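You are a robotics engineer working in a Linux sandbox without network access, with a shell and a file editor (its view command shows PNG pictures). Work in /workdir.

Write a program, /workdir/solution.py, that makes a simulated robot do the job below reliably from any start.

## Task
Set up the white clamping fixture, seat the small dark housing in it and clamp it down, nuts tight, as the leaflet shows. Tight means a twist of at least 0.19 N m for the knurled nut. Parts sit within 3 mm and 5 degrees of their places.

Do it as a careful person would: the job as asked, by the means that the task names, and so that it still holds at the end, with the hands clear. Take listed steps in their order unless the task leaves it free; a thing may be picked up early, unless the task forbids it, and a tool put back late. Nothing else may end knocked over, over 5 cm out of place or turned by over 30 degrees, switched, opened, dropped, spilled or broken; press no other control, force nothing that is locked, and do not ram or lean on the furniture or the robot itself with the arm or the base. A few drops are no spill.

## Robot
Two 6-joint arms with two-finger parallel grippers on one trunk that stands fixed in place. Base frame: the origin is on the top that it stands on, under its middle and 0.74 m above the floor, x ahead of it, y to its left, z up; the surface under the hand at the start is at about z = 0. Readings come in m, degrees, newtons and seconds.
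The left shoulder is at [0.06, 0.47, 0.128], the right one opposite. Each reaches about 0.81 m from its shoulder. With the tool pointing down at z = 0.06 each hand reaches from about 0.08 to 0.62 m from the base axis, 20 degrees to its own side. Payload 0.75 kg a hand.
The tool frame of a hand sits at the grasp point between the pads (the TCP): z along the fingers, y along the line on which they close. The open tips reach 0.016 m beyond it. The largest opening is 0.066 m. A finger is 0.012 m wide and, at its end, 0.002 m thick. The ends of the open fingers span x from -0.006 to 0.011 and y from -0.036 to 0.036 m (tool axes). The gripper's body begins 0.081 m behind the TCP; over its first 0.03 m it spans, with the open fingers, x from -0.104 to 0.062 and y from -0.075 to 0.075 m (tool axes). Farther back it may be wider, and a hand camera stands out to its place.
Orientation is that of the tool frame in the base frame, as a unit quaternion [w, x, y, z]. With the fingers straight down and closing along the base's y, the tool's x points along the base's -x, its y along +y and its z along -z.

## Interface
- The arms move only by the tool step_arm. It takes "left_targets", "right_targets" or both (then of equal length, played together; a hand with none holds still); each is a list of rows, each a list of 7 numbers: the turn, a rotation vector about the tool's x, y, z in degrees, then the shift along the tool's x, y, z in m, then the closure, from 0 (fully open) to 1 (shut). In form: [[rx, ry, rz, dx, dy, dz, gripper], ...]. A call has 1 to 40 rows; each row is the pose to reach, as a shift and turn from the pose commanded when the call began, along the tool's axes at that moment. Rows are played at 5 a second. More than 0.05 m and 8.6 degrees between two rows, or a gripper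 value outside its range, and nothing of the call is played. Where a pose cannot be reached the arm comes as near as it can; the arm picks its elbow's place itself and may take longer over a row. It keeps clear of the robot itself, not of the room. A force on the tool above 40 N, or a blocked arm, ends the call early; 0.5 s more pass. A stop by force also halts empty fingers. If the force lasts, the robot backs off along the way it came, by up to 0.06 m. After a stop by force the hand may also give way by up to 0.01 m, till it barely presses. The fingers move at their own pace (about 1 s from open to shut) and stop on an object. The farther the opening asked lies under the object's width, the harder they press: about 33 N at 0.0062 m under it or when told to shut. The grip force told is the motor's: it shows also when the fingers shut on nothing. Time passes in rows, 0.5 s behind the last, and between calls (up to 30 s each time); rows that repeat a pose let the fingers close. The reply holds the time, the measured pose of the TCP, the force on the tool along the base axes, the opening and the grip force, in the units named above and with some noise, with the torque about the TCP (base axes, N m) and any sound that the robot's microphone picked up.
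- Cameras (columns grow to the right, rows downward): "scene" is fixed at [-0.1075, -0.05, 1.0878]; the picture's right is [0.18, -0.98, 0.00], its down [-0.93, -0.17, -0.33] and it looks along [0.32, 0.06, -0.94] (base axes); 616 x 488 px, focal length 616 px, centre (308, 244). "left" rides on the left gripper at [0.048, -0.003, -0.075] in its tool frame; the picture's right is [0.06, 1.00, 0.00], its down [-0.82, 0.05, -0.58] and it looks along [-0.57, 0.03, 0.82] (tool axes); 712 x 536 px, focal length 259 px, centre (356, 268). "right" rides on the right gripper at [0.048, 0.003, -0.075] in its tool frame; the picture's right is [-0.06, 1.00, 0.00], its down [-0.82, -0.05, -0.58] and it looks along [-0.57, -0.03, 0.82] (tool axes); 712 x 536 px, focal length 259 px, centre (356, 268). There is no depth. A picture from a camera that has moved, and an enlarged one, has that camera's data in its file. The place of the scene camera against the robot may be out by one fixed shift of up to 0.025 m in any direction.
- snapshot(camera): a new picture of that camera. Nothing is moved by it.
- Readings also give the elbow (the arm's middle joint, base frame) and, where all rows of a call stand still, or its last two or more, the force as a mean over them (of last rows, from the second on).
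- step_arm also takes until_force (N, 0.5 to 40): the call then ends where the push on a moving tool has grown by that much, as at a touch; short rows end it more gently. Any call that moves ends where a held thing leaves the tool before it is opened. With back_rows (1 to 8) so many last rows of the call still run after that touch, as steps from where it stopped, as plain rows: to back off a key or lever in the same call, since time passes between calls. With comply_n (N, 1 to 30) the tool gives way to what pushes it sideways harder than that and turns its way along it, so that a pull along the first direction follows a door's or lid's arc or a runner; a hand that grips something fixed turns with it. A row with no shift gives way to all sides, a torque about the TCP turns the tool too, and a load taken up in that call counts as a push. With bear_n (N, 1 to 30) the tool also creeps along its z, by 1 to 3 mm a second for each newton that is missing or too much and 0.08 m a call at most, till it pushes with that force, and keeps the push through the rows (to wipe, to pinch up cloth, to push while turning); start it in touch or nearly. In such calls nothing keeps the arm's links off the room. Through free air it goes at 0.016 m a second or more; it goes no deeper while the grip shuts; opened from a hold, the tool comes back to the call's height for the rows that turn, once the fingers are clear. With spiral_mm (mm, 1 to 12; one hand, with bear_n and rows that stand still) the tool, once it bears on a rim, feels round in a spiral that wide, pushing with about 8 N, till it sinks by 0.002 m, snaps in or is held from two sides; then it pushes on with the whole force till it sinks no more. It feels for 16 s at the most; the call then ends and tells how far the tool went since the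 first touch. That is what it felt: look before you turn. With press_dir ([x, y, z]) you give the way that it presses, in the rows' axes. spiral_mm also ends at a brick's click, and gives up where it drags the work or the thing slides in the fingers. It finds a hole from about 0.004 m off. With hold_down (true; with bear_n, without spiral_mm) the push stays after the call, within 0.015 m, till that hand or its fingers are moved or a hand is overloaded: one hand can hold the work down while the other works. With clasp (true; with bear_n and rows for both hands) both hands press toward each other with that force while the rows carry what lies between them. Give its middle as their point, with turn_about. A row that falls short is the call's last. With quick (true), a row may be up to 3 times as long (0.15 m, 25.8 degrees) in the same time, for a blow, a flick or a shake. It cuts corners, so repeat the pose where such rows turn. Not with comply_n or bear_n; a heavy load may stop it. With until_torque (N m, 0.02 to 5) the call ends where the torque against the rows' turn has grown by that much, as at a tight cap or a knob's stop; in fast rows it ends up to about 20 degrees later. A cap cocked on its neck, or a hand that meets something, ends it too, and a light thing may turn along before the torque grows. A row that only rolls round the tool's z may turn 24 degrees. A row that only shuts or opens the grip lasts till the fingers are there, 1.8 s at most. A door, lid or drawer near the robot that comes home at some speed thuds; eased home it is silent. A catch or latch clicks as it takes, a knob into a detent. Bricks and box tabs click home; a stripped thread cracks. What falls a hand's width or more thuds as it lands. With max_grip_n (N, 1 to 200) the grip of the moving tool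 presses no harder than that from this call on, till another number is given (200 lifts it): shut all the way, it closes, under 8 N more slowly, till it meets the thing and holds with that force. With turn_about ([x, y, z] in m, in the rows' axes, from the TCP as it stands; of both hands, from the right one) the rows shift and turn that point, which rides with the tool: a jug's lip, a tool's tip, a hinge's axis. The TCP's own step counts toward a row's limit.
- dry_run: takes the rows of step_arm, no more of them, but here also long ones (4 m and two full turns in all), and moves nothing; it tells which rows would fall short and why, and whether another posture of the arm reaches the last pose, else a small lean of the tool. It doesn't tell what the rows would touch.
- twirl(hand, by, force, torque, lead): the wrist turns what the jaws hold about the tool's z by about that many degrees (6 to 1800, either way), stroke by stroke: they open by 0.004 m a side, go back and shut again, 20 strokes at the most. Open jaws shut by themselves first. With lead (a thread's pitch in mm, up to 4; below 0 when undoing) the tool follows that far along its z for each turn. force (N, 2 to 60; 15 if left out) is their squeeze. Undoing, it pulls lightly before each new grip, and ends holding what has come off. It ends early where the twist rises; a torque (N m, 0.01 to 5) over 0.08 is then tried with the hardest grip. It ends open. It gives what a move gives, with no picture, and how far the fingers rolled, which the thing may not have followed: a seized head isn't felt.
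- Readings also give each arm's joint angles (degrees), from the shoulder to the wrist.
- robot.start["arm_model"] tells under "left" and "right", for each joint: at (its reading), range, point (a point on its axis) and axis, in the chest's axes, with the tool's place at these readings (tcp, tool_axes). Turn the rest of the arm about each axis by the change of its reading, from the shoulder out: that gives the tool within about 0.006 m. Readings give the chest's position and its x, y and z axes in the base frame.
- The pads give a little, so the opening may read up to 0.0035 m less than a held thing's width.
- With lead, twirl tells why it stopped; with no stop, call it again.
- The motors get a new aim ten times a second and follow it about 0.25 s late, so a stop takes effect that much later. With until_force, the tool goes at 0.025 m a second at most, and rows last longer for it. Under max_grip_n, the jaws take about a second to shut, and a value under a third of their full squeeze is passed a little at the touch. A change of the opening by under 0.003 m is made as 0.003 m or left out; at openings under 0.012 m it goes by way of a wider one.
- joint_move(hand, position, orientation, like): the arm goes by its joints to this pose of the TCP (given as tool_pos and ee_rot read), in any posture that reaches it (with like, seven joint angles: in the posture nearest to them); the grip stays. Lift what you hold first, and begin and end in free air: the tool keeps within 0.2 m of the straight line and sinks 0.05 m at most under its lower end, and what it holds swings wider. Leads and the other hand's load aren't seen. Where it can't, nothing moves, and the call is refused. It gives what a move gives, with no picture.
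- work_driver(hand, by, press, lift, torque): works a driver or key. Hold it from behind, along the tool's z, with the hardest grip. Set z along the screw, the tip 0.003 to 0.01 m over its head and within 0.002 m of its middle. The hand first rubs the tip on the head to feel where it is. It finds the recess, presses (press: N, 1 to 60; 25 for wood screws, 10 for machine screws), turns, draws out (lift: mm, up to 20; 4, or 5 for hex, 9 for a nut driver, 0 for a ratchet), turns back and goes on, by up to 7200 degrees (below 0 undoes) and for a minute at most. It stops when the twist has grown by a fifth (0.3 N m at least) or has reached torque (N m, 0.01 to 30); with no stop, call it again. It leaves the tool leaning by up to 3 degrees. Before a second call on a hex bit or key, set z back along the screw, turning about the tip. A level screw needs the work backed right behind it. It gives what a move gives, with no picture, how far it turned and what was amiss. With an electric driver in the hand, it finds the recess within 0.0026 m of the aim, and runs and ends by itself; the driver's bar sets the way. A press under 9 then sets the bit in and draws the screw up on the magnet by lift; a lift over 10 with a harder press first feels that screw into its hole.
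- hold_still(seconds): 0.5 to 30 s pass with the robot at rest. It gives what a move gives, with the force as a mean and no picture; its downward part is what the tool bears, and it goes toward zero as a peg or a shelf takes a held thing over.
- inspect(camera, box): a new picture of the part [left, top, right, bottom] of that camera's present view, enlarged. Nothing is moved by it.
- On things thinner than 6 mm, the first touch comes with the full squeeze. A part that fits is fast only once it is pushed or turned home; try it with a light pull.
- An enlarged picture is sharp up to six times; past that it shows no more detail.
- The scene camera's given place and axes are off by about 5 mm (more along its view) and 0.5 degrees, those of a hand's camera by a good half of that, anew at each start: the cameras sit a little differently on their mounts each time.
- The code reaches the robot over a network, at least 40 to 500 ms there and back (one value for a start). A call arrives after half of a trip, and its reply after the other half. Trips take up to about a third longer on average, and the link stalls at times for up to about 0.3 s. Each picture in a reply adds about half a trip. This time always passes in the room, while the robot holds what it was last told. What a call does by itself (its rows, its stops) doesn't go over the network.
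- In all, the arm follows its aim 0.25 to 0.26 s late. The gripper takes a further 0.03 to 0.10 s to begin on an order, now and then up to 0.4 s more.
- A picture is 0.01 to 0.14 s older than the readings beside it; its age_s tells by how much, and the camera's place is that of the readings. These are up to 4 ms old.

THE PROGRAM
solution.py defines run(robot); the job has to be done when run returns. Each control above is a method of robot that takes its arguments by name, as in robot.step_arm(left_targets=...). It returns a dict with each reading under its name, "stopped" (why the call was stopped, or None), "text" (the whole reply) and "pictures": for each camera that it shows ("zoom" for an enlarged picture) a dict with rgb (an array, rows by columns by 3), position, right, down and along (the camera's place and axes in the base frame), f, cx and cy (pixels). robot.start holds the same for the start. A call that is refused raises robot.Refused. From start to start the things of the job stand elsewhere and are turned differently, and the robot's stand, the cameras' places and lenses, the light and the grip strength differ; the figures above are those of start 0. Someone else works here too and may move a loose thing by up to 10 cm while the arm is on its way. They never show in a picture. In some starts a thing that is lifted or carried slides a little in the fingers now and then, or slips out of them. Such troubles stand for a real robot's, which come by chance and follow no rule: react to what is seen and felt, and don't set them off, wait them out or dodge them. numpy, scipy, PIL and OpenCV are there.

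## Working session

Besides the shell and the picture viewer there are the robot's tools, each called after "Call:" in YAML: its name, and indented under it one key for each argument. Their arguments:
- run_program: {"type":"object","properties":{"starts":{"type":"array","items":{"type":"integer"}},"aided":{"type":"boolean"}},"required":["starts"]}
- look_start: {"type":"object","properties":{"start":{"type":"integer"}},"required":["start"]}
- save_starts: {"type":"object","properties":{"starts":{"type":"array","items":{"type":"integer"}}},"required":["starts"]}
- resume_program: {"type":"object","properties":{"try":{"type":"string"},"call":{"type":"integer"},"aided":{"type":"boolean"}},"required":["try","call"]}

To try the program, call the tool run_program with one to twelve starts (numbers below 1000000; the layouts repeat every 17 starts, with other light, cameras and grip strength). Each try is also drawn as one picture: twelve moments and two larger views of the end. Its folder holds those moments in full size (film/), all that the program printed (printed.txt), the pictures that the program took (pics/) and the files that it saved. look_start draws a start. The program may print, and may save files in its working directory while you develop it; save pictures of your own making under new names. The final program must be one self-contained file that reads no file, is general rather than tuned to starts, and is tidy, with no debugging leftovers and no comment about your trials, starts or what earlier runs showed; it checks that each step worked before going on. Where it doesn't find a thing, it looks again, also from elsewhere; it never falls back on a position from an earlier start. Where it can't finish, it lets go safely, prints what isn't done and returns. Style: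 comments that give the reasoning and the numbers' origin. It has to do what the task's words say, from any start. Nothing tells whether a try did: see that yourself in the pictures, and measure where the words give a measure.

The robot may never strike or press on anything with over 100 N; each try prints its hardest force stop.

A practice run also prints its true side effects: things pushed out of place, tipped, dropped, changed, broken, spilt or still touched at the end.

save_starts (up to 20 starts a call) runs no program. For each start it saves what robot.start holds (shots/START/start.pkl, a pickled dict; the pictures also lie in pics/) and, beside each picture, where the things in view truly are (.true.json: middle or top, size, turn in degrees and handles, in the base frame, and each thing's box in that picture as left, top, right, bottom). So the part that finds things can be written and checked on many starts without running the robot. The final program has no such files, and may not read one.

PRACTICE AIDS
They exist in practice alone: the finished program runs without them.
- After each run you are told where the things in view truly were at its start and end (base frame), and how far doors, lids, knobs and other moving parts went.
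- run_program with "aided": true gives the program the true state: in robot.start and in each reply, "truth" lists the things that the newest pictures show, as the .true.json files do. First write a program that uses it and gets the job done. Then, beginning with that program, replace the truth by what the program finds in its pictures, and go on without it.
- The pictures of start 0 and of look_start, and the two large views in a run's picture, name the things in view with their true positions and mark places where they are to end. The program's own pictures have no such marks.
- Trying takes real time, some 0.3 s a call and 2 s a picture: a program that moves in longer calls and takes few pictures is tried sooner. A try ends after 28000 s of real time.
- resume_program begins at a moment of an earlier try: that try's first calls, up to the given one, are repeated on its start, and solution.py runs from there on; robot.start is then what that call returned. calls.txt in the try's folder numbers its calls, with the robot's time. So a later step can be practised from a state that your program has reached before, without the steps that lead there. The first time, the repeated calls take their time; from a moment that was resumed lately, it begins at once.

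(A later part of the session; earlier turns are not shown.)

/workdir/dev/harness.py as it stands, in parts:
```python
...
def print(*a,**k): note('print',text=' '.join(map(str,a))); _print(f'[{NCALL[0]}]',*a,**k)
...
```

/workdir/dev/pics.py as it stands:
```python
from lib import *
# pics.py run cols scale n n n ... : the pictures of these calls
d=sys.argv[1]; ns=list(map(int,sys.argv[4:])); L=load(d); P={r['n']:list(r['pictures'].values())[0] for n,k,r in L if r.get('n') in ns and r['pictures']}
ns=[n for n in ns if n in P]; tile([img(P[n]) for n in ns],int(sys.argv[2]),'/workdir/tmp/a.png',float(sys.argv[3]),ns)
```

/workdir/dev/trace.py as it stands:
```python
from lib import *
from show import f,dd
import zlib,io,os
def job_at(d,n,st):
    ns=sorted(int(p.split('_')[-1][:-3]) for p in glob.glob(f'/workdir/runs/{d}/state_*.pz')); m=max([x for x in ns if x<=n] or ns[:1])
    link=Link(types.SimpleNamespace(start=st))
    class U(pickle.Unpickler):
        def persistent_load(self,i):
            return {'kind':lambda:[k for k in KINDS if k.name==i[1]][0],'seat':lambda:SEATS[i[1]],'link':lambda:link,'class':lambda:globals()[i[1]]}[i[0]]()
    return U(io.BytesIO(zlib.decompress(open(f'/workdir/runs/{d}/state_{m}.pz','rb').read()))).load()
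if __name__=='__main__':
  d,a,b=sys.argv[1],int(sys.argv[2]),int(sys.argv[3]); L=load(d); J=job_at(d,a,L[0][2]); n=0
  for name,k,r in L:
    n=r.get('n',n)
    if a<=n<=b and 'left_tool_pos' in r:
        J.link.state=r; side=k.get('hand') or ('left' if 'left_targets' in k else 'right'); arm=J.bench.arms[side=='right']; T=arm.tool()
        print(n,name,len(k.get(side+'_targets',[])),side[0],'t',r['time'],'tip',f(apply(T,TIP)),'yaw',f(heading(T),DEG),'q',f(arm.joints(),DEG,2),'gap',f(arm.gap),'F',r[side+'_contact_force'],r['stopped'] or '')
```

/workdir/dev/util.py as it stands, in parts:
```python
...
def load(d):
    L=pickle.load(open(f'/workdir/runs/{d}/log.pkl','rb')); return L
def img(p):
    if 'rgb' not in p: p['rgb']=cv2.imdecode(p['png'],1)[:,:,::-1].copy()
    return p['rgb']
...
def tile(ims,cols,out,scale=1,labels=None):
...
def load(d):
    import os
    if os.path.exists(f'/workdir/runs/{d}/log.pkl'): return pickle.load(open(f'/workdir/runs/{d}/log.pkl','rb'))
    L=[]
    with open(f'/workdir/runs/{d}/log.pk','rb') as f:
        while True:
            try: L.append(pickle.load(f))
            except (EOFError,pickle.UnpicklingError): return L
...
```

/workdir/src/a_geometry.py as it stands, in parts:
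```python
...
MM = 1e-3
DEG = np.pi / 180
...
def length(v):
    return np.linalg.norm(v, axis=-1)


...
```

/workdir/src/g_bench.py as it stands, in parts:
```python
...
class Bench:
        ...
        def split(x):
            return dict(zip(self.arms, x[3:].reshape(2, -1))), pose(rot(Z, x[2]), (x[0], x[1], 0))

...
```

```bash
cd /workdir/dev; python - <<'E'
from lib import *
L=load('020_start13'); last=None
for n,k,r in L:
    if (570<=r.get('n',0)<=578 or 684<=r.get('n',0)<=740) and 'right_moment' in r:
        s='left' if r['n']<600 else 'right'
        t=[(round(t['centre'][2]*1e3),t['yaw']) for t in r.get('truth',[]) if t['name']=='knurled nut' and length(np.array(t['centre'][:2])-r[s+'_tool_pos'][:2])<.03]
        if r[s+'_finger_gap']<.027 or t!=last: print(r['n'],len(k.get(s+'_targets',[])),r[s+'_joint angles'][6],r[s+'_finger_gap'],r[s+'_moment'][2],r[s+'_contact_force'],t,(r['stopped'] or '')[:20])
        last=t
E
python show.py 020_start0 385 404 | cut -c1-150;  python show.py 020_start0 575 680 | grep -v -e trim -e stroke | cut -c1-150
```

```text
570 14 -159.2 0.023 0.04 [-0.4, 0.7, 0.7] [(172, 174.0)] 
571 17 159.6 0.0232 -0.02 [0.8, -0.5, 0.1] [(172, 176.0)] 
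572 14 -159.1 0.0232 0.03 [0.8, -1.4, -0.8] [(171, -141.0)] 
573 17 159.6 0.0232 -0.04 [1.6, -3.1, 0.5] [(171, -138.0)] 
574 14 -159.1 0.0232 0.18 [0.5, 0.0, -2.6] [(170, -96.0)] 
575 17 159.7 0.0234 -0.09 [2.1, -1.0, -0.5] [(170, -96.0)] 
576 14 109.8 0.0232 -0.28 [-0.2, 1.2, 1.9] [(170, -143.0)] stopped in row 3 (le
684 17 -159.7 0.0232 -0.06 [2.4, 3.4, 0.4] [(175, -32.0)] 
685 14 158.9 0.0232 0.04 [1.6, 2.1, -0.5] [(174, 11.0)] 
686 17 -159.8 0.0232 -0.04 [2.5, 3.1, 2.7] [(174, 12.0)] 
687 14 159.3 0.0232 0.07 [2.6, 2.3, -0.1] [(173, 56.0)] 
688 17 -159.6 0.0232 -0.01 [-2.3, -4.1, -0.2] [(173, 59.0)] 
689 14 24.0 0.0232 -0.24 [0.6, -1.6, -0.7] [(173, -123.0)] stopped in row 9 (ri
700 10 -159.9 0.0234 -0.08 [-0.5, -0.7, 0.1] [(173, -122.0)] 
701 14 -133.2 0.0232 -0.28 [-2.6, -3.4, 0.3] [(173, -147.0)] stopped in row 3 (ri
702 1 -133.7 0.0391 0.01 [-0.9, -0.7, -0.7] [(173, -146.0)] 
710 10 -159.9 0.0249 0.05 [-0.8, -1.8, -0.2] [(173, -146.0)] 
711 14 -111.3 0.0232 -0.3 [-2.2, -3.1, 1.2] [(173, -169.0)] stopped in row 3 (ri
721 10 -159.6 0.0234 -0.08 [-3.4, -3.4, 0.5] [(173, -169.0)] 
722 14 -148.8 0.0232 -0.34 [-1.3, -2.5, -0.6] [(173, -178.0)] stopped in row 3 (ri
723 1 -149.6 0.0391 -0.04 [-0.1, -1.8, -0.4] [(173, -177.0)] 
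733 10 -159.8 0.0245 -0.08 [0.8, 1.2, -0.9] [(173, -177.0)] 
734 14 -135.1 0.0232 -0.3 [-0.8, -0.3, 0.1] [(172, 169.0)] stopped in row 3 (ri
735 1 -137.0 0.0391 -0.03 [-1.9, -2.1, -1.3] [(172, 171.0)] 
740 36 -1.4 0.0511 0.05 [0.4, -0.4, 0.4] [] 
385 load thick washer change (-4.1,1.5,-2.5)(-0.5,0.4,-0.3) sup 1.00 gap 19.5
386 aim thick washer local (0.1,-0.1,0.1)(0.2,0.5,-0.2) sup 0.99 n 101
387 trim (0.13)(-0.80,0.89)
388 trim (-0.20)(-0.26,-0.90)
389 trim (-0.20)(-0.26,-0.90)
391 enter thick washer short 8.6 off (1.1,-0.3,0.5)(0.4,0.7,17.1) F [-2.8, -5.9, 11.3]
393 load thick washer change (0.6,0.2,0.6)(0.0,-0.1,-0.1) sup 1.00 gap 19.5
394 aim thick washer local (0.0,0.0,-0.0)(-0.2,0.1,-0.4) sup 1.00 n 100
395 trim (0.01)(-0.86,-1.56)
396 trim (-0.16)(0.39,-0.21)
397 enter thick washer short 2.9 off (0.1,-0.1,0.3)(-0.7,-0.2,11.4) F [0.4, 0.7, 0.3]
398 seated thick washer short 2.2 off (0.4,-0.2,0.1)(0.1,0.6,5.7) F [-0.1, 1.2, 0.8]
403 confirm thick washer sup 0.97 err (5.9,12.1,-0.0)(-1.1,1.1,7.5) n 281
403 print unconfirmed thick washer 0.97 [103.7 211.8  -0.7  -1.1   1.1   7.5]
403 checkpoint put on a thick washer left 15 t 742.0
579 step_arm stopped in row 5 (right hand): the torque grew by the amount asked; the commanded pose is now the measured one
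581 nut z=160.244 tight=True
581 checkpoint put on a knurled nut left 9 t 1118.0
584 pick knurled nut moved (-0.7,0.7,1.0)(-0.1,-0.1,0.2) at (408,-62,0) slant 3
584 print Trying again: no free way for the arm.
588 pick knurled nut moved (0.7,0.1,0.4)(-0.2,0.3,-0.0) at (408,-61,0) slant 1
594 grip knurled nut off (0.3,-0.3,0.0)(-0.7,-1.3,1.3) gap 24.6 F 33.2 [-2.3, -3.7, 0.0]
597 load knurled nut change (-0.8,1.1,1.3)(-0.6,0.2,1.3) sup 0.96 gap 24.6
597 plan knurled nut right cost 0.0 relay 2.6 slant 1
599 load knurled nut change (-0.8,-3.5,1.0)(0.1,0.2,-1.1) sup 0.89 gap 24.6
600 aim knurled nut local (0.1,0.0,-0.0)(0.1,0.1,0.5) sup 0.95 n 269
605 enter knurled nut short 0.3 off (0.4,0.1,0.1)(-0.9,0.5,7.3) F [-1.0, -1.0, 0.3]
605 seated knurled nut short 0.3 off (0.4,0.1,0.1)(-0.9,0.5,7.3) F [-1.0, -1.0, 0.3]
610 confirm knurled nut sup 0.92 err (-0.2,0.9,0.1)(-0.8,0.2,-0.8) n 506
610 checkpoint run a nut down left 8 t 1158.3
632 nut z=160.001 tight=False
632 checkpoint put on a knurled nut left 7 t 1240.0
635 pick knurled nut moved (-2.3,6.5,3.8)(-4.2,-1.0,1.1) at (78,24,1) slant 30
639 grip knurled nut off (0.1,0.1,-0.1)(0.1,0.3,0.0) gap 25.0 F 33.3 [-0.5, 0.5, 1.7]
642 load knurled nut change (7.2,3.5,-0.7)(0.0,-1.9,2.9) sup 1.00 gap 25.0
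642 plan knurled nut left cost inf relay 2.6 slant 22
644 load knurled nut change (-6.1,2.7,0.2)(0.9,1.9,0.5) sup 1.00 gap 25.0
653 pick knurled nut moved (1.4,-1.5,-16.0)(6.5,3.0,0.3) at (225,11,0) slant 3
659 grip knurled nut off (0.7,0.4,-0.3)(0.1,1.1,0.1) gap 25.0 F 33.6 [-0.9, -0.1, 0.4]
662 load knurled nut change (-0.1,2.0,0.7)(-1.6,0.1,3.3) sup 0.94 gap 25.0
662 plan knurled nut right cost 0.0 relay 2.6 slant 1
664 load knurled nut change (0.6,-3.3,2.1)(0.0,-0.2,-0.9) sup 0.92 gap 25.0
665 aim knurled nut local (0.0,0.0,-0.0)(0.1,0.0,0.3) sup 0.96 n 271
670 enter knurled nut short 3.5 off (-0.0,-0.3,0.2)(-1.2,-1.2,10.5) F [0.3, 0.8, 6.6]
670 seated knurled nut short 3.5 off (-0.0,-0.3,0.2)(-1.2,-1.2,10.5) F [0.3, 0.8, 6.6]
675 confirm knurled nut sup 0.33 err (-0.3,-11.9,-4.6)(1.6,1.0,0.8) n 512
675 checkpoint run a nut down left 6 t 1321.0
679 print Trying again: the fingers shut to 7 mm on a nut.
```

```bash
cd /workdir/dev; python - <<'E'
from lib import *
L=load('020_start0'); last=None
for n,k,r in L:
    if r.get('truth') and 300<r['n']<640:
        t=[(t['name'].split()[-1][:4],round(t['centre'][0]*1e3),round(t['centre'][1]*1e3),round(t['centre'][2]*1e3),t['tilt']) for t in r['truth'] if (t['centre'][2]>.14 and t['centre'][2]<.172 and t['centre'][1]<-.2 and abs(t['centre'][0]-.32)<.032 or 'housing' in t['name'])]
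        if t!=last and len(t)>1 and r['pictures']: print(r['n'],t); last=t
E
python pics.py 020_start0 3 0.6 393 402 403
```

```text
Traceback (most recent call last):
  File "<stdin>", line 4, in <module>
KeyError: 'n'
```

View /workdir/tmp/a.png

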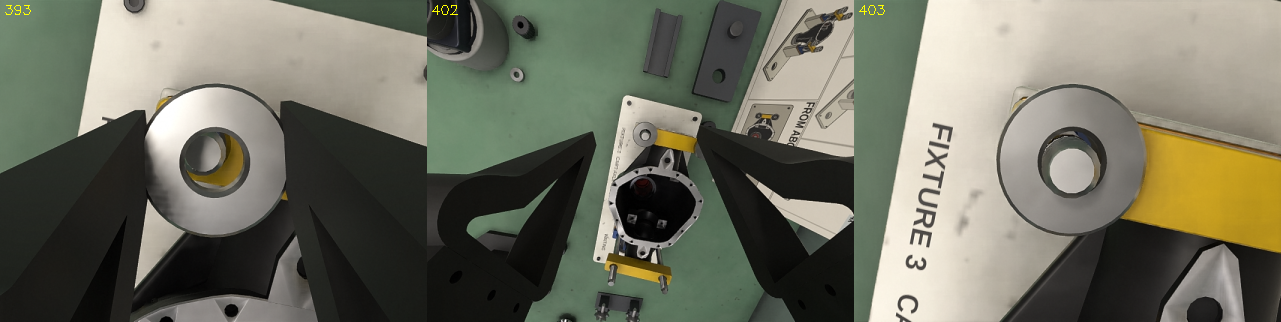

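```bash
cd /workdir/dev; python - <<'E'
from lib import *
L=load('020_start0'); last=None
for n,k,r in L:
    if r.get('truth') and 300<r.get('n',0)<640:
        t=[(t['name'].split()[-1][:4],round(t['centre'][0]*1e3),round(t['centre'][2]*1e3),t['tilt']) for t in r['truth'] if (t['centre'][2]>.14 and t['centre'][2]<.172 and t['centre'][1]<-.2 and abs(t['centre'][0]-.32)<.032 or 'housing' in t['name'])]
        if t!=last and len(t)>1 and r['pictures']: print(r['n'],t); last=t
E
```

```text
327 [('hous', 320, 87, 0), ('bar', 320, 150, 4)]
444 [('hous', 320, 87, 0), ('bar', 320, 150, 4), ('wash', 349, 156, 4)]
483 [('hous', 320, 87, 0), ('bar', 320, 150, 4), ('wash', 290, 156, 4), ('wash', 348, 160, 4)]
584 [('hous', 320, 87, 1), ('bar', 320, 150, 4), ('wash', 291, 157, 4), ('wash', 348, 161, 4)]
635 [('hous', 320, 87, 0), ('bar', 320, 151, 4), ('wash', 291, 161, 4), ('wash', 349, 157, 4), ('nut', 349, 170, 0)]
```

```bash
cd /workdir/dev; python show.py 020_start5 158 200 found print pick| grep -e pack -e print| cut -c1-120 | head -20; python show.py 020_start1 225 245 found print pick| grep -e saddle -e print| cut -c1-120 | head; python show.py 020_start13 30 46 found print pick| grep -e cup -e print| cut -c1-120 | head;  python show.py 020_start6 130 150 | cut -c1-150; python - <<'E'
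from lib import *
ims=[]
for d,ns in (('020_start5',[161,162]),('020_start1',[232,233]),('020_start13',[43,44])):
    L=load(d); ims+=[img(list(r['pictures'].values())[0]) for n,k,r in L if r.get('n') in ns and r['pictures']]
tile(ims,3,'/workdir/tmp/a.png',.6)
E
```

```text
162 print Trying again: the packing piece is not where it was seen.
173 found packing piece (348,154,8) tilt 88 sup 1.00 match 0.53
175 found packing piece (350,153,7) tilt 95 sup 1.00 match 0.57
179 found packing piece (349,153,8) tilt 85 sup 1.00 match 0.53
185 found packing piece (352,153,0) tilt 0 sup 0.76 match 0.85
187 found packing piece (-112,-282,0) tilt 0 sup 0.56 match 0.51
187 found packing piece (-82,-256,0) tilt 0 sup 0.58 match 0.48
187 found packing piece (-61,-327,0) tilt 0 sup 0.71 match 0.47
187 found packing piece (-113,-327,0) tilt 0 sup 0.65 match 0.45
192 found packing piece (352,165,0) tilt 0 sup 0.72 match 0.81
196 print Trying again: the packing piece is not where it was seen.
232 found vee saddle (224,220,5) tilt 4 sup 0.37 match 0.88
232 found vee saddle (224,184,2) tilt 6 sup 0.55 match 0.65
233 found vee saddle (224,202,3) tilt 5 sup 0.47 match 0.88
233 found vee saddle (225,248,1) tilt 0 sup 0.48 match 0.66
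233 print Trying again: the vee saddle is not where it was seen.
238 found vee saddle (228,209,1) tilt 0 sup 0.68 match 0.85
239 found vee saddle (228,209,1) tilt 0 sup 0.76 match 0.89
239 print Trying again: the vee saddle is not where it was seen.
245 found vee saddle (225,209,0) tilt 0 sup 0.77 match 0.78
36 found locating cup (157,168,0) tilt 0 sup 0.99 match 0.94
37 found locating cup (156,168,0) tilt 0 sup 1.00 match 0.94
39 found locating cup (348,-126,19) tilt 0 sup 0.29 match 0.30
40 found locating cup (442,290,22) tilt 0 sup 0.30 match 0.35
41 found locating cup (444,295,22) tilt 0 sup 0.28 match 0.33
44 print Trying again: the locating cup is not where it was seen.
133 confirm packing piece sup 0.82 err (1.8,-1.4,-0.2)(0.4,0.1,1.6) n 306
133 checkpoint put on a packing piece left 24 t 246.8
135 pick packing piece moved (-0.0,0.4,0.2)(-0.0,0.3,1.1) at (287,52,1) slant 19
136 trim (-0.01)(0.99,0.06)
140 grip packing piece off (0.5,0.1,-0.6)(4.1,-1.4,4.0) gap 0.0 F 25.7 [0.9, -0.9, 1.1]
140 print Trying again: the fingers shut to 0 mm on the packing piece.
144 pick packing piece moved (0.0,-0.0,-3.3)(0.0,-0.8,-0.1) at (287,51,1) slant 19
145 trim (0.24)(1.05,-0.99)
146 trim (-0.00)(0.41,-0.09)
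150 grip packing piece off (0.1,0.1,0.0)(-0.8,-0.0,1.6) gap 13.3 F 32.6 [0.2, -0.1, 0.4]
```

View /workdir/tmp/a.png

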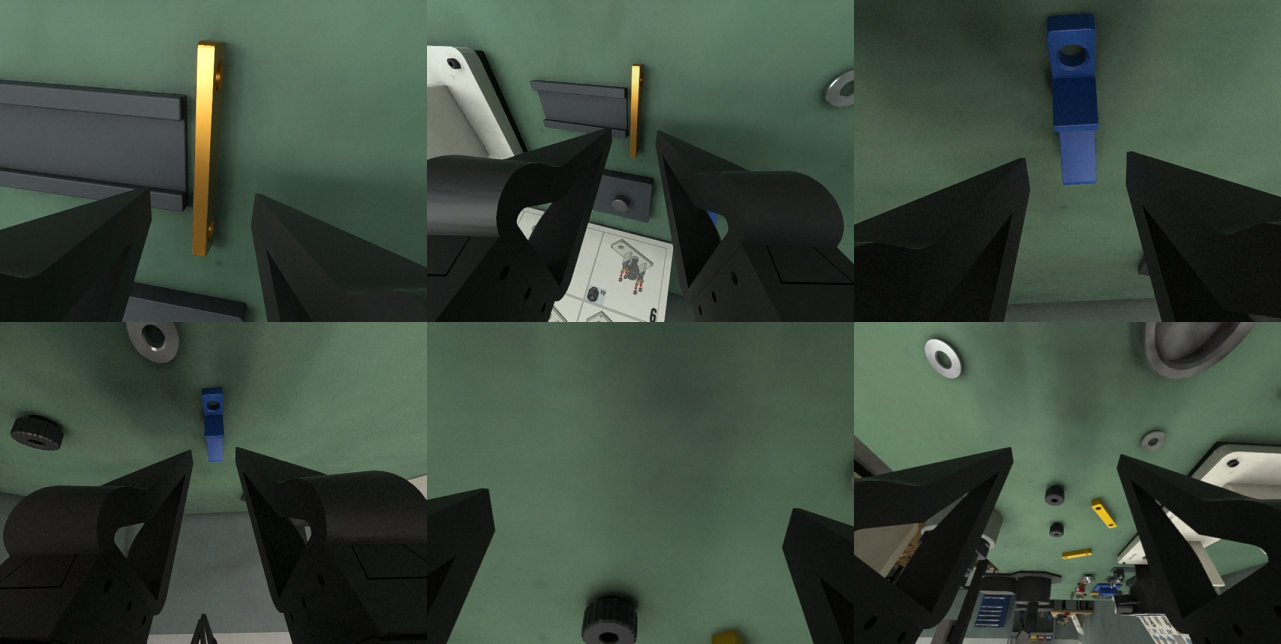

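```bash
cd /workdir/dev; python trace.py 020_start6 134 141 | cut -c1-170; python trace.py 020_start0 582 586 | cut -c1-170; cat t22.py
```

```text
134 step_arm 36 r t 256.8 tip (262.8,40.7,45.6) yaw (178.2) q (71.19,30.70,79.78,-10.28,52.36,75.80) gap (27.5) F [-0.4, 1.7, -0.1] 
136 step_arm 7 r t 260.2 tip (271.5,50.8,14.2) yaw (178.3) q (70.39,35.57,77.51,-9.62,49.92,74.94) gap (27.5) F [-0.5, -3.0, -0.3] 
137 step_arm 6 r t 262.0 tip (271.1,51.2,5.8) yaw (178.3) q (70.40,36.30,77.91,-9.62,48.82,75.13) gap (27.5) F [-0.9, -0.6, 4.3] 
138 step_arm 3 r t 263.2 tip (271.1,51.1,5.9) yaw (178.3) q (70.40,36.22,78.06,-9.64,48.66,75.20) gap (27.5) F [-1.7, -2.4, 3.2] 
139 step_arm 3 r t 264.4 tip (271.1,51.2,5.9) yaw (178.3) q (70.40,36.22,78.08,-9.64,48.60,75.21) gap (27.9) F [-0.7, -0.1, 4.5] 
140 step_arm 1 r t 265.6 tip (276.7,49.7,8.8) yaw (177.6) q (69.79,35.89,78.16,-9.57,48.46,75.16) gap (0.0) F [0.9, -0.9, 1.1] 
141 step_arm 1 r t 266.6 tip (276.2,51.2,9.7) yaw (177.9) q (69.97,35.82,78.20,-9.90,48.09,75.13) gap (11.9) F [1.1, 0.8, 2.3] 
582 joint_move 0 r t 1119.4 tip (294.1,-89.3,200.1) yaw (-45.5) q (59.15,17.10,69.38,1.11,91.17,-75.18) gap (39.0) F [-0.8, -2.4, -0.2] 
583 step_arm 14 r t 1123.0 tip (412.9,-62.7,48.9) yaw (-15.6) q (48.79,41.74,57.31,3.52,80.20,-115.86) gap (39.0) F [0.7, 1.1, -0.4] 
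585 step_arm 1 r t 1124.7 tip (412.8,-62.6,48.8) yaw (-15.6) q (48.79,41.75,57.32,3.59,80.19,-115.87) gap (51.1) F [0.5, 1.1, 1.1] 
586 step_arm 6 r t 1126.6 tip (412.8,-62.4,77.1) yaw (-15.8) q (48.78,40.91,53.41,3.59,84.90,-115.47) gap (51.1) F [2.2, 2.5, -0.5] 
from lib import *
from trace import job_at
from show import f,dd
d='017_start3'; L=load(d); J=job_at(d,41,L[0][2]); B=J.bench
J.link.state=[r for n,k,r in L if r.get('n')==49][0]
A=B.arms[0]; part=B.spare(CUP)[0]; A.part=part; part.held=notes(d,'load')[0][1]['after']
R=Relief(B.things()); T,c=cheapest(*placings(A,R,SEATS[0],B.fixture,part.held[None])); T=raised(T,SEATS[0].hover)
end=A.within(A.solve(T)); print(c,f(place(T)),f(end,DEG),f(A.joints(),DEG),B.leaflet[:3,3])
load_=apply(part.held,part.kind.shape.skin)
print(R.room(A,np.array([A.joints(),end]),A.gap,load_))
up=A.straight(raised(T,.2),T); print(R.room(A,up,A.gap,load_)/MM); print(f(place(A.tool(up))[:,0],n=0),f(up[:,2],DEG,0))
for p in B.loose: print(p.kind.name,f(place(p.T),n=0))
```

```bash
cd /workdir/dev; cat > t34.py <<'E'
from lib import *
from show import f
import collections
R=collections.defaultdict(list); E=collections.defaultdict(list)
for d in sys.argv[1:]:
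    for name,k,r in load(d):
        if name=='note:confirm': R[k['kind']].append((k['support'],length(k['error'][3:5])/MM,k['error'][5]/MM,length(k['error'][:2])/DEG))
        if name=='note:enter': E[k['kind']].append((k['short']/MM,length(k['off'][3:5])/MM))
for k,v in R.items():
    v=np.array(v); e=np.array(E[k]); print(k,len(v),'sup',np.sort(v[:,0])[:5].round(2),'xy',np.sort(v[:,1])[-3:].round(1),'z',np.sort(v[:,2])[[0,1,-2,-1]].round(1),'tilt',np.sort(v[:,3])[-3:].round(0))
    print('   enter',len(e),'short',np.sort(e[:,0])[-8:].round(1),'off',np.percentile(e[:,1],[50,80,100]).round(1))
E
python t34.py 020_start{0,1,3,5,6,13} 017_start9 018_start1
```

```text
locating cup 8 sup [0.76 0.9  0.9  0.91 0.91] xy [1.  1.7 1.9] z [0.  0.5 1.6 1.6] tilt [1. 2. 2.]
   enter 11 short [ 1.   1.2  1.3  1.4  3.2  9.   9.3 11.8] off [0.5 3.8 6.5]
nose pad 8 sup [0.23 0.23 0.5  0.58 0.84] xy [1.5 2.3 2.5] z [ 0.2  0.5 15.1 15.4] tilt [29. 31. 32.]
   enter 8 short [-0.4 -0.1  0.2  0.3  0.4  0.6  1.   1. ] off [0.9 1.5 2.9]
packing piece 15 sup [0.76 0.77 0.81 0.82 0.82] xy [0.6 0.6 1.4] z [-1.2 -0.2  1.7  2.3] tilt [2. 2. 5.]
   enter 19 short [0.4 1.3 1.5 2.4 9.  9.2 9.3 9.6] off [0.8 1.1 3.9]
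vee saddle 14 sup [0.69 0.7  0.71 0.71 0.71] xy [0.8 0.9 1.1] z [0.4 0.4 1.2 2.5] tilt [1. 1. 2.]
   enter 17 short [ 1.2  1.3  1.5  1.7  2.9  5.8  8.1 10.5] off [0.6 0.9 3.3]
housing 7 sup [0.91 0.92 0.92 0.93 0.93] xy [0.6 0.6 0.8] z [-0.4 -0.4  0.   0.1] tilt [0. 0. 0.]
   enter 7 short [-0.   0.   0.5  0.6  1.1  1.9  2.5] off [0.4 0.7 0.8]
clamp bar 12 sup [0.85 0.89 0.9  0.91 0.92] xy [0.7 0.7 0.9] z [0.2 0.3 1.8 1.9] tilt [3. 5. 6.]
   enter 15 short [0.9 1.2 1.4 1.5 2.2 3.8 6.7 8.5] off [0.7 1.2 2.7]
thick washer 20 sup [0.38 0.72 0.75 0.8  0.81] xy [1.9 1.9 3.5] z [-4.4 -0.6  4.3  7.5] tilt [ 9. 13. 14.]
   enter 35 short [ 8.6  8.8  9.4  9.8  9.8 10.4 11.1 14.1] off [0.7 1.5 3.9]
knurled nut 29 sup [0.26 0.31 0.33 0.78 0.86] xy [2.9 3.4 6.5] z [-2.3 -2.1  5.6 17.2] tilt [ 7.  8. 12.]
   enter 16 short [2.1 2.2 2.8 2.8 3.5 3.7 3.8 3.8] off [1.2 2.  3.3]
```

```bash
cd /workdir; wc -l src/*.py; cat src/a_geometry.py src/b_fit.py
```

```text
   152 src/a_geometry.py
   221 src/b_fit.py
   161 src/c_things.py
   279 src/d_arm.py
   102 src/e_room.py
   191 src/f_see.py
   146 src/g_bench.py
   186 src/h_plan.py
   421 src/i_job.py
  1859 total
import collections
import functools
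import itertools

import cv2
import numpy as np
from scipy.optimize import least_squares
from scipy.spatial import ConvexHull

MM = 1e-3
DEG = np.pi / 180
X, Y, Z = np.eye(3)


class Trouble(Exception):
    """A step did not work out; the caller decides whether to try it again."""


# ---------------------------------------------------------------- geometry
# Poses are 4 x 4 matrices. These helpers also take whole stacks of them.

def length(v):
    return np.linalg.norm(v, axis=-1)


def unit(v):
    return np.asarray(v, float) / np.maximum(length(v), 1e-12)[..., None]


def wrap(angle, period=2 * np.pi):
    return (angle + period / 2) % period - period / 2


def rot(axis, angle):
    K = np.cross(np.eye(3), np.asarray(axis, float)[..., None, :])
    angle = np.asarray(angle, float)[..., None, None]
    return np.eye(3) + np.sin(angle) * K + (1 - np.cos(angle)) * K @ K


def rotvec(R):
    if R.ndim > 2:
        return np.array([rotvec(one) for one in R]).reshape(*R.shape[:-1])
    skew = np.array([R[2, 1] - R[1, 2], R[0, 2] - R[2, 0], R[1, 0] - R[0, 1]]) / 2
    sine, cosine = length(skew), (np.trace(R) - 1) / 2
    if sine < 1e-6:
        return skew if cosine > 0 else cv2.Rodrigues(np.array(R))[0].ravel()
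    return skew * np.arctan2(sine, cosine) / sine


def from_quaternion(q):
    return rot(unit(q[1:]), 2 * np.arctan2(length(q[1:]), q[0]))


def to_quaternion(R):
    v = rotvec(R)
    return [float(np.cos(length(v) / 2)), *map(float, unit(v) * np.sin(length(v) / 2))]


def pose(R=np.eye(3), p=(0, 0, 0)):
    T = np.zeros(np.broadcast_shapes(np.shape(R)[:-2], np.shape(p)[:-1]) + (4, 4))
    T[..., :3, :3], T[..., :3, 3], T[..., 3, 3] = R, p, 1
    return T


def axes(T):
    return T[..., :3, :3]


def place(T):
    return T[..., :3, 3]


def inverse(T):
    back = axes(T).swapaxes(-1, -2)
    return pose(back, -(back @ place(T)[..., None])[..., 0])


def apply(T, points):
    points = np.asarray(points, float)
    return points @ axes(T).swapaxes(-1, -2) + (place(T) if points.ndim == 1 else place(T)[..., None, :])


def shifted(T, shift):
    return pose(axes(T), place(T) + shift)


def raised(T, height):
    return shifted(T, np.multiply.outer(height, Z))


def turned(T, R, about):
    return pose(R, about) @ shifted(T, -about)


def difference(A, B):
    """Turn and shift, in the outer frame's axes, that lead from pose B to pose A."""
    return np.concatenate([rotvec(axes(A) @ axes(B).swapaxes(-1, -2)), place(A) - place(B)], -1)


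def nudged(T, change):
    turn = change[..., :3]
    return pose(rot(unit(turn), length(turn)) @ axes(T), place(T) + change[..., 3:])


def heading(T):
    return np.arctan2(T[..., 1, 0], T[..., 0, 0])


def tilt(T):
    return np.arccos(np.clip(T[..., 2, 2], -1, 1))


def apart(A, B):
    """Distance of two poses as seen from above."""
    return length(place(A)[..., :2] - place(B)[..., :2])


def pointing_down(yaw, lean=0.0):
    """Tool axes with the fingers down. The hand camera looks along yaw; lean swings the tips that way."""
    return rot(Z, yaw) @ rot(Y, np.pi - lean)


def pointing(direction, yaw):
    """Tool axes with the fingers along a direction, reached from pointing down by the shortest turn."""
    return rot(unit(np.cross(-Z, direction)), np.arccos(-unit(direction)[2])) @ pointing_down(yaw)


def at_level(outline, z):
    return np.c_[outline, np.full(len(outline), z)]


def ring(radius, z, centre=(0, 0), n=32):
    a = np.arange(n) * 2 * np.pi / n
    return at_level(np.c_[np.cos(a), np.sin(a)] * radius + centre, z)


def rounded_box(half_x, half_y, radius, z, centre=(0, 0)):
    a = (np.arange(4)[:, None] + np.linspace(0, 1, 4)).ravel() * np.pi / 2
    corners = np.repeat([(1, 1), (-1, 1), (-1, -1), (1, -1)], 4, axis=0) * (half_x - radius, half_y - radius)
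    return at_level(corners + radius * np.c_[np.cos(a), np.sin(a)] + centre, z)


def slab(half_x, half_y, radius, zs, centre=(0, 0)):
    return np.vstack([rounded_box(half_x, half_y, radius, z, centre) for z in zs])


def lathe(profile, centre=(0, 0), n=32):
    return np.vstack([ring(r, z, centre, n) for r, z in profile])


def box(xs, ys, zs):
    return np.array(list(itertools.product(xs, ys, zs)), float)

# ---------------------------------------------------------------- shapes and their fit to pictures

class Shape:
    """A rigid thing in its own frame, given in mm.

    solids: (corners of a convex piece, contrast). rims: (closed line, side it is seen from, contrast).
    Contrast says how the edge looks from inside to outside: BRIGHT, DARK, ANY or the thing's own
    COLOUR; an UNSEEN solid only hides and blocks.
    """
    BRIGHT, DARK, ANY, COLOUR, UNSEEN = range(5)

    def __init__(self, solids, rims=(), colour=None):
        self.solids = [(corners * MM, contrast) for corners, contrast in solids]
        self.rims = [(line * MM, np.array(side, float), contrast) for line, side, contrast in rims]
        self.faces = [np.unique(ConvexHull(corners).equations.round(7), axis=0) for corners, _ in self.solids]
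        self.corners = np.vstack([corners for corners, _ in self.solids])
        self.colour = colour

    def skin(self):
        """Points all over the surface, some 6 mm apart."""
        points = []
        for corners, _ in self.solids:
            for triangle in corners[ConvexHull(corners).simplices]:
                n = 1 + int(length(triangle - np.roll(triangle, 1, 0)).max() / (4 * MM))
                points.append(np.array([(i, j, n - i - j) for i in range(n + 1) for j in range(n + 1 - i)]) @ triangle / n)
        points = np.vstack(points)
        return points[np.unique(np.rint(points / (6 * MM)), axis=0, return_index=True)[1]]

    def hides(self, points, eye, margin=-0.3 * MM):
        """Which lines of sight from the points to the eye (own frame) pass through a solid."""
        hidden = np.zeros(len(points), bool)
        way = eye - points
        for faces in self.faces:
            slope = way @ faces[:, :3].T
            with np.errstate(divide='ignore', invalid='ignore'):
                reach = (margin - points @ faces[:, :3].T - faces[:, 3]) / slope
            hidden |= np.where(slope < 0, reach, 0).max(1) < np.where(slope >= 0, reach, 1).min(1, initial=1)
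        return hidden

    def outlines(self, view, T):
        """The closed lines that the camera can see: number, points, pixels and contrast."""
        for number, (corners, contrast) in enumerate(self.solids):
            pixels, depth = view.project(apply(T, corners))
            if contrast != Shape.UNSEEN and depth.min() > 0.01:
                order = cv2.convexHull(pixels.astype(np.float32), returnPoints=False)[:, 0]
                yield number, corners[order], pixels[order], contrast
        eye = apply(inverse(T), view.eye)
        for number, (line, side, contrast) in enumerate(self.rims, len(self.solids)):
            pixels, depth = view.project(apply(T, line))
            if depth.min() > 0.01 and (eye - line[0]) @ side > 0:
                way = 1 if cv2.contourArea(pixels.astype(np.float32), oriented=True) > 0 else -1
                yield number, line[::way], pixels[::way], contrast

    def edge_points(self, view, T, spacing):
        """Visible points on the edges: place (own frame), pixel, outward normal in the picture, contrast, line's number."""
        found = [(np.zeros((0, 3)), np.zeros((0, 2)), np.zeros((0, 2), int))]
        for number, line, pixels, contrast in self.outlines(view, T):
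            sides = np.roll(pixels, -1, 0) - pixels
            lengths = np.linalg.norm(sides, axis=1) + 1e-9
            run = np.r_[0, np.cumsum(lengths)]
            count = int(np.clip(run[-1] / spacing, 12, 1500))
            at = (np.arange(count) + 0.5) * run[-1] / count
            k = np.searchsorted(run, at) - 1
            share = ((at - run[k]) / lengths[k])[:, None]
            found.append((line[k] + share * (np.roll(line, -1, 0) - line)[k],
                          np.c_[sides[k, 1], -sides[k, 0]] / lengths[k, None], np.tile((contrast, number), (count, 1))))
        points, normals, labels = map(np.concatenate, zip(*found))
        pixels, _ = view.project(apply(T, points))
        keep = view.shows(pixels)
        keep[keep] = ~self.hides(points[keep], apply(inverse(T), view.eye))
        return points[keep], pixels[keep], normals[keep], *labels[keep].T

    def silhouette(self, view, T):
        mask = np.zeros(view.size[::-1], np.uint8)
        for corners, _ in self.solids:
            pixels, depth = view.project(apply(T, corners))
            if (depth > 0.01).sum() >= 3:
                hull = cv2.convexHull(np.clip(pixels[depth > 0.01], -1e4, 1e4).astype(np.float32))
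                cv2.fillConvexPoly(mask, np.round(hull * 16).astype(np.int32), 1, shift=4)
        return mask


class View:
    """A picture with the pose of its camera (x right, y down, z along the view)."""

    # Each colour as a test on log(red / green) and log(blue / green), counted from the mat's own values,
    # which cancels the camera's colour cast. Above zero is that colour.
    COLOURS = {'blue': lambda r, b: b - 0.45,
               'amber': lambda r, b: np.minimum(-b - 0.25, r),
               'red': lambda r, b: np.minimum(r - 0.85, b + 0.4),
               'mat': lambda r, b: 3 * (0.14 - np.hypot(r, b))}

    def __init__(self, picture, T, mat=(0, 0)):
        self.mat = mat
        self.rgb = np.asarray(picture['rgb'])
        self.smooth = cv2.GaussianBlur(self.rgb.astype(np.float32), (0, 0), 0.6)
        self.size = self.rgb.shape[1::-1]
        self.f = picture['f']
        self.centre = np.array([picture['cx'], picture['cy']]) - 0.5  # arrays count from a pixel's middle
        self.T = T
        self.blind = np.zeros(self.rgb.shape[:2], np.uint8)
        self.colours = {}

    @property
    def eye(self):
        return self.T[:3, 3]

    def chroma(self):
        logs = np.log(self.smooth + 4)  # the 4 keeps the grain of black areas from looking coloured
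        return logs[..., 0] - logs[..., 1] - self.mat[0], logs[..., 2] - logs[..., 1] - self.mat[1]

    def colour(self, name):
        """From 0 to 1, how surely each pixel has this colour."""
        if name not in self.colours:
            self.colours[name] = np.clip(0.5 + 3 * self.COLOURS[name](*self.chroma()), 0, 1).astype(np.float32)
        return self.colours[name]

    def project(self, points):
        local = (np.atleast_2d(points) - self.eye) @ self.T[:3, :3]
        return self.centre + self.f * local[:, :2] / np.maximum(local[:, 2:], 1e-3), local[:, 2]

    def pixels_for(self, sizes, point):
        """How many pixels these sizes (mm) take up at a point; at least two."""
        return np.maximum(2, np.rint(np.array(sizes) * MM * self.f / max(self.project(point)[1][0], 0.03))).astype(int)

    def window(self, point, width):
        """The box to enlarge so that this width round a point is seen; the pictures stay sharp up to six times."""
        (middle,), (depth,) = self.project(point)
        half = np.array(self.size) / 2 * np.clip(width * self.f / max(depth, 0.03) / self.size[1], 1 / 6, 1)
        middle = np.clip(middle, half, self.size - half)
        return [*(middle - half), *(middle + half)]

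    def on_level(self, pixels, z):
        """Where the lines of sight through the pixels meet the level z."""
        flat = (np.atleast_2d(pixels) - self.centre) / self.f
        rays = np.c_[flat, np.ones(len(flat))] @ self.T[:3, :3].T
        return self.eye + rays * (z - self.eye[2]) / np.minimum(rays[:, 2:], -1e-3)

    def shows(self, pixels):
        inside = np.all((pixels > 3) & (pixels < np.array(self.size) - 4), axis=1)
        column, row = np.round(pixels[inside]).astype(int).T
        inside[inside] = self.blind[row, column] == 0
        return inside

    def ignore(self, shape, T, margin=3):
        self.blind |= cv2.dilate(shape.silhouette(self, T), np.ones((2 * int(margin) + 1,) * 2, np.uint8))

    def find_edges(self, pixels, normals, contrasts, colour, reach):
        """For each point, the offset along its normal of the best fitting edge, and its quality (0 to 1)."""
        steps = np.arange(-reach - 2.5, reach + 2.51, 0.5)
        along = np.c_[-normals[:, 1], normals[:, 0]]
        lines = pixels[:, None] + steps[None, :, None] * normals[:, None]

        def profile(image):
            return sum(cv2.remap(image, (lines + k * along[:, None]).astype(np.float32), None, cv2.INTER_LINEAR,
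                                 borderMode=cv2.BORDER_REPLICATE) for k in (-1, 0, 1)) / 3

        values = profile(self.smooth)
        change = values[:, 4:-2] - values[:, 2:-4]
        slope = np.linalg.norm(change, axis=2)
        inner = slope[:, 1:-1]
        falls = change.sum(2)[:, 1:-1] < 0
        kind = contrasts[:, None]
        # A slope of 20 grey levels a pixel is well above the grain; stronger edges count little more.
        quality = inner / (inner + 10) * np.where(kind == Shape.BRIGHT, falls, np.where(kind == Shape.DARK, ~falls, 1))
        if colour:
            own = profile(self.colour(colour))
            fits = np.where(kind == Shape.COLOUR, own[:, :-8] - own[:, 8:], 1)
            quality = quality * np.clip(0.25 + 1.5 * fits, 0.1, 1)
        quality = quality * ((inner > slope[:, :-2]) & (inner >= slope[:, 2:]))
        offsets = steps[4:-4]
        best = (quality * np.exp(-0.3 * (offsets / reach) ** 2)).argmax(1)
        rows = np.arange(len(pixels))
        before, peak, after = (slope[rows, best + k] for k in range(3))
        fine = np.clip(0.5 * (before - after) / np.minimum(before - 2 * peak + after, -1e-6), -1, 1)
        return offsets[best] + 0.5 * fine, quality[rows, best]


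class Fit:
    """A fitted pose, the share of the outline that the pictures confirm, and the pose's information matrix."""

    def __init__(self, T, support=0.0, points=0, information=None):
        self.T, self.support, self.points, self.information = T, support, points, information


def fit_shape(shape, view, guess, spread, reaches, expected=None):
    """Moves the shape till its edges lie on those of the picture.

    spread: how far turn (rad) and shift (m) may differ from the expected pose, axis by axis, or a covariance.
    reaches: how many pixels to search to either side, round by round.
    By the light, a chamfer shows as part of a thing or of its surroundings. So each closed line may also swell
    or shrink by some 0.3 mm, which would otherwise be taken for a change of distance.
    """
    T = guess
    expected = guess if expected is None else expected
    spread = np.asarray(spread, float)
    swell = np.zeros(len(shape.solids) + len(shape.rims))
    stiffness = np.eye(6 + len(swell)) / (0.1 * MM) ** 2
    stiffness[:6, :6] = np.linalg.inv(spread) if spread.ndim == 2 else np.diag(spread ** -2.0)
    for reach in reaches:
        points, pixels, normals, contrasts, lines = shape.edge_points(view, T, 4)
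        if len(points) < 10:
            return Fit(T)
        points = apply(T, points)
        local = (points - view.eye) @ view.T[:3, :3]
        scale = view.f / local[:, 2:]
        pull = np.c_[normals, -(normals * local[:, :2]).sum(1) / local[:, 2]] * scale @ view.T[:3, :3].T
        J = np.c_[np.cross(points - T[:3, 3], pull), pull, np.eye(len(swell))[lines] * scale]
        offsets, quality = view.find_edges(pixels + normals * scale * swell[lines, None], normals, contrasts, shape.colour, reach)
        back, change = np.r_[difference(expected, T), -swell], np.zeros(J.shape[1])
        for k in range(7):
            weight = quality ** 2 / (1 + ((offsets - J @ change) / max(reach * 0.7 ** k, reach / 4, 0.6)) ** 2) ** 2
            # Neighbouring points share their errors, so each counts as a measurement good to about a pixel.
            information = J.T @ (J * weight[:, None])
            change = np.linalg.solve(information + stiffness, J.T @ (weight * offsets) + stiffness @ back)
        T, swell = nudged(T, change[:6]), np.clip(swell + change[6:], -0.5 * MM, 0.5 * MM)
    confirmed = (quality > 0.3) & (np.abs(offsets - J @ change) < max(1.0, reach / 2))
    shared = information[:6, 6:] @ np.linalg.solve((information + stiffness)[6:, 6:], information[6:, :6])
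    return Fit(T, confirmed.mean(), len(offsets), information[:6, :6] - shared)
```

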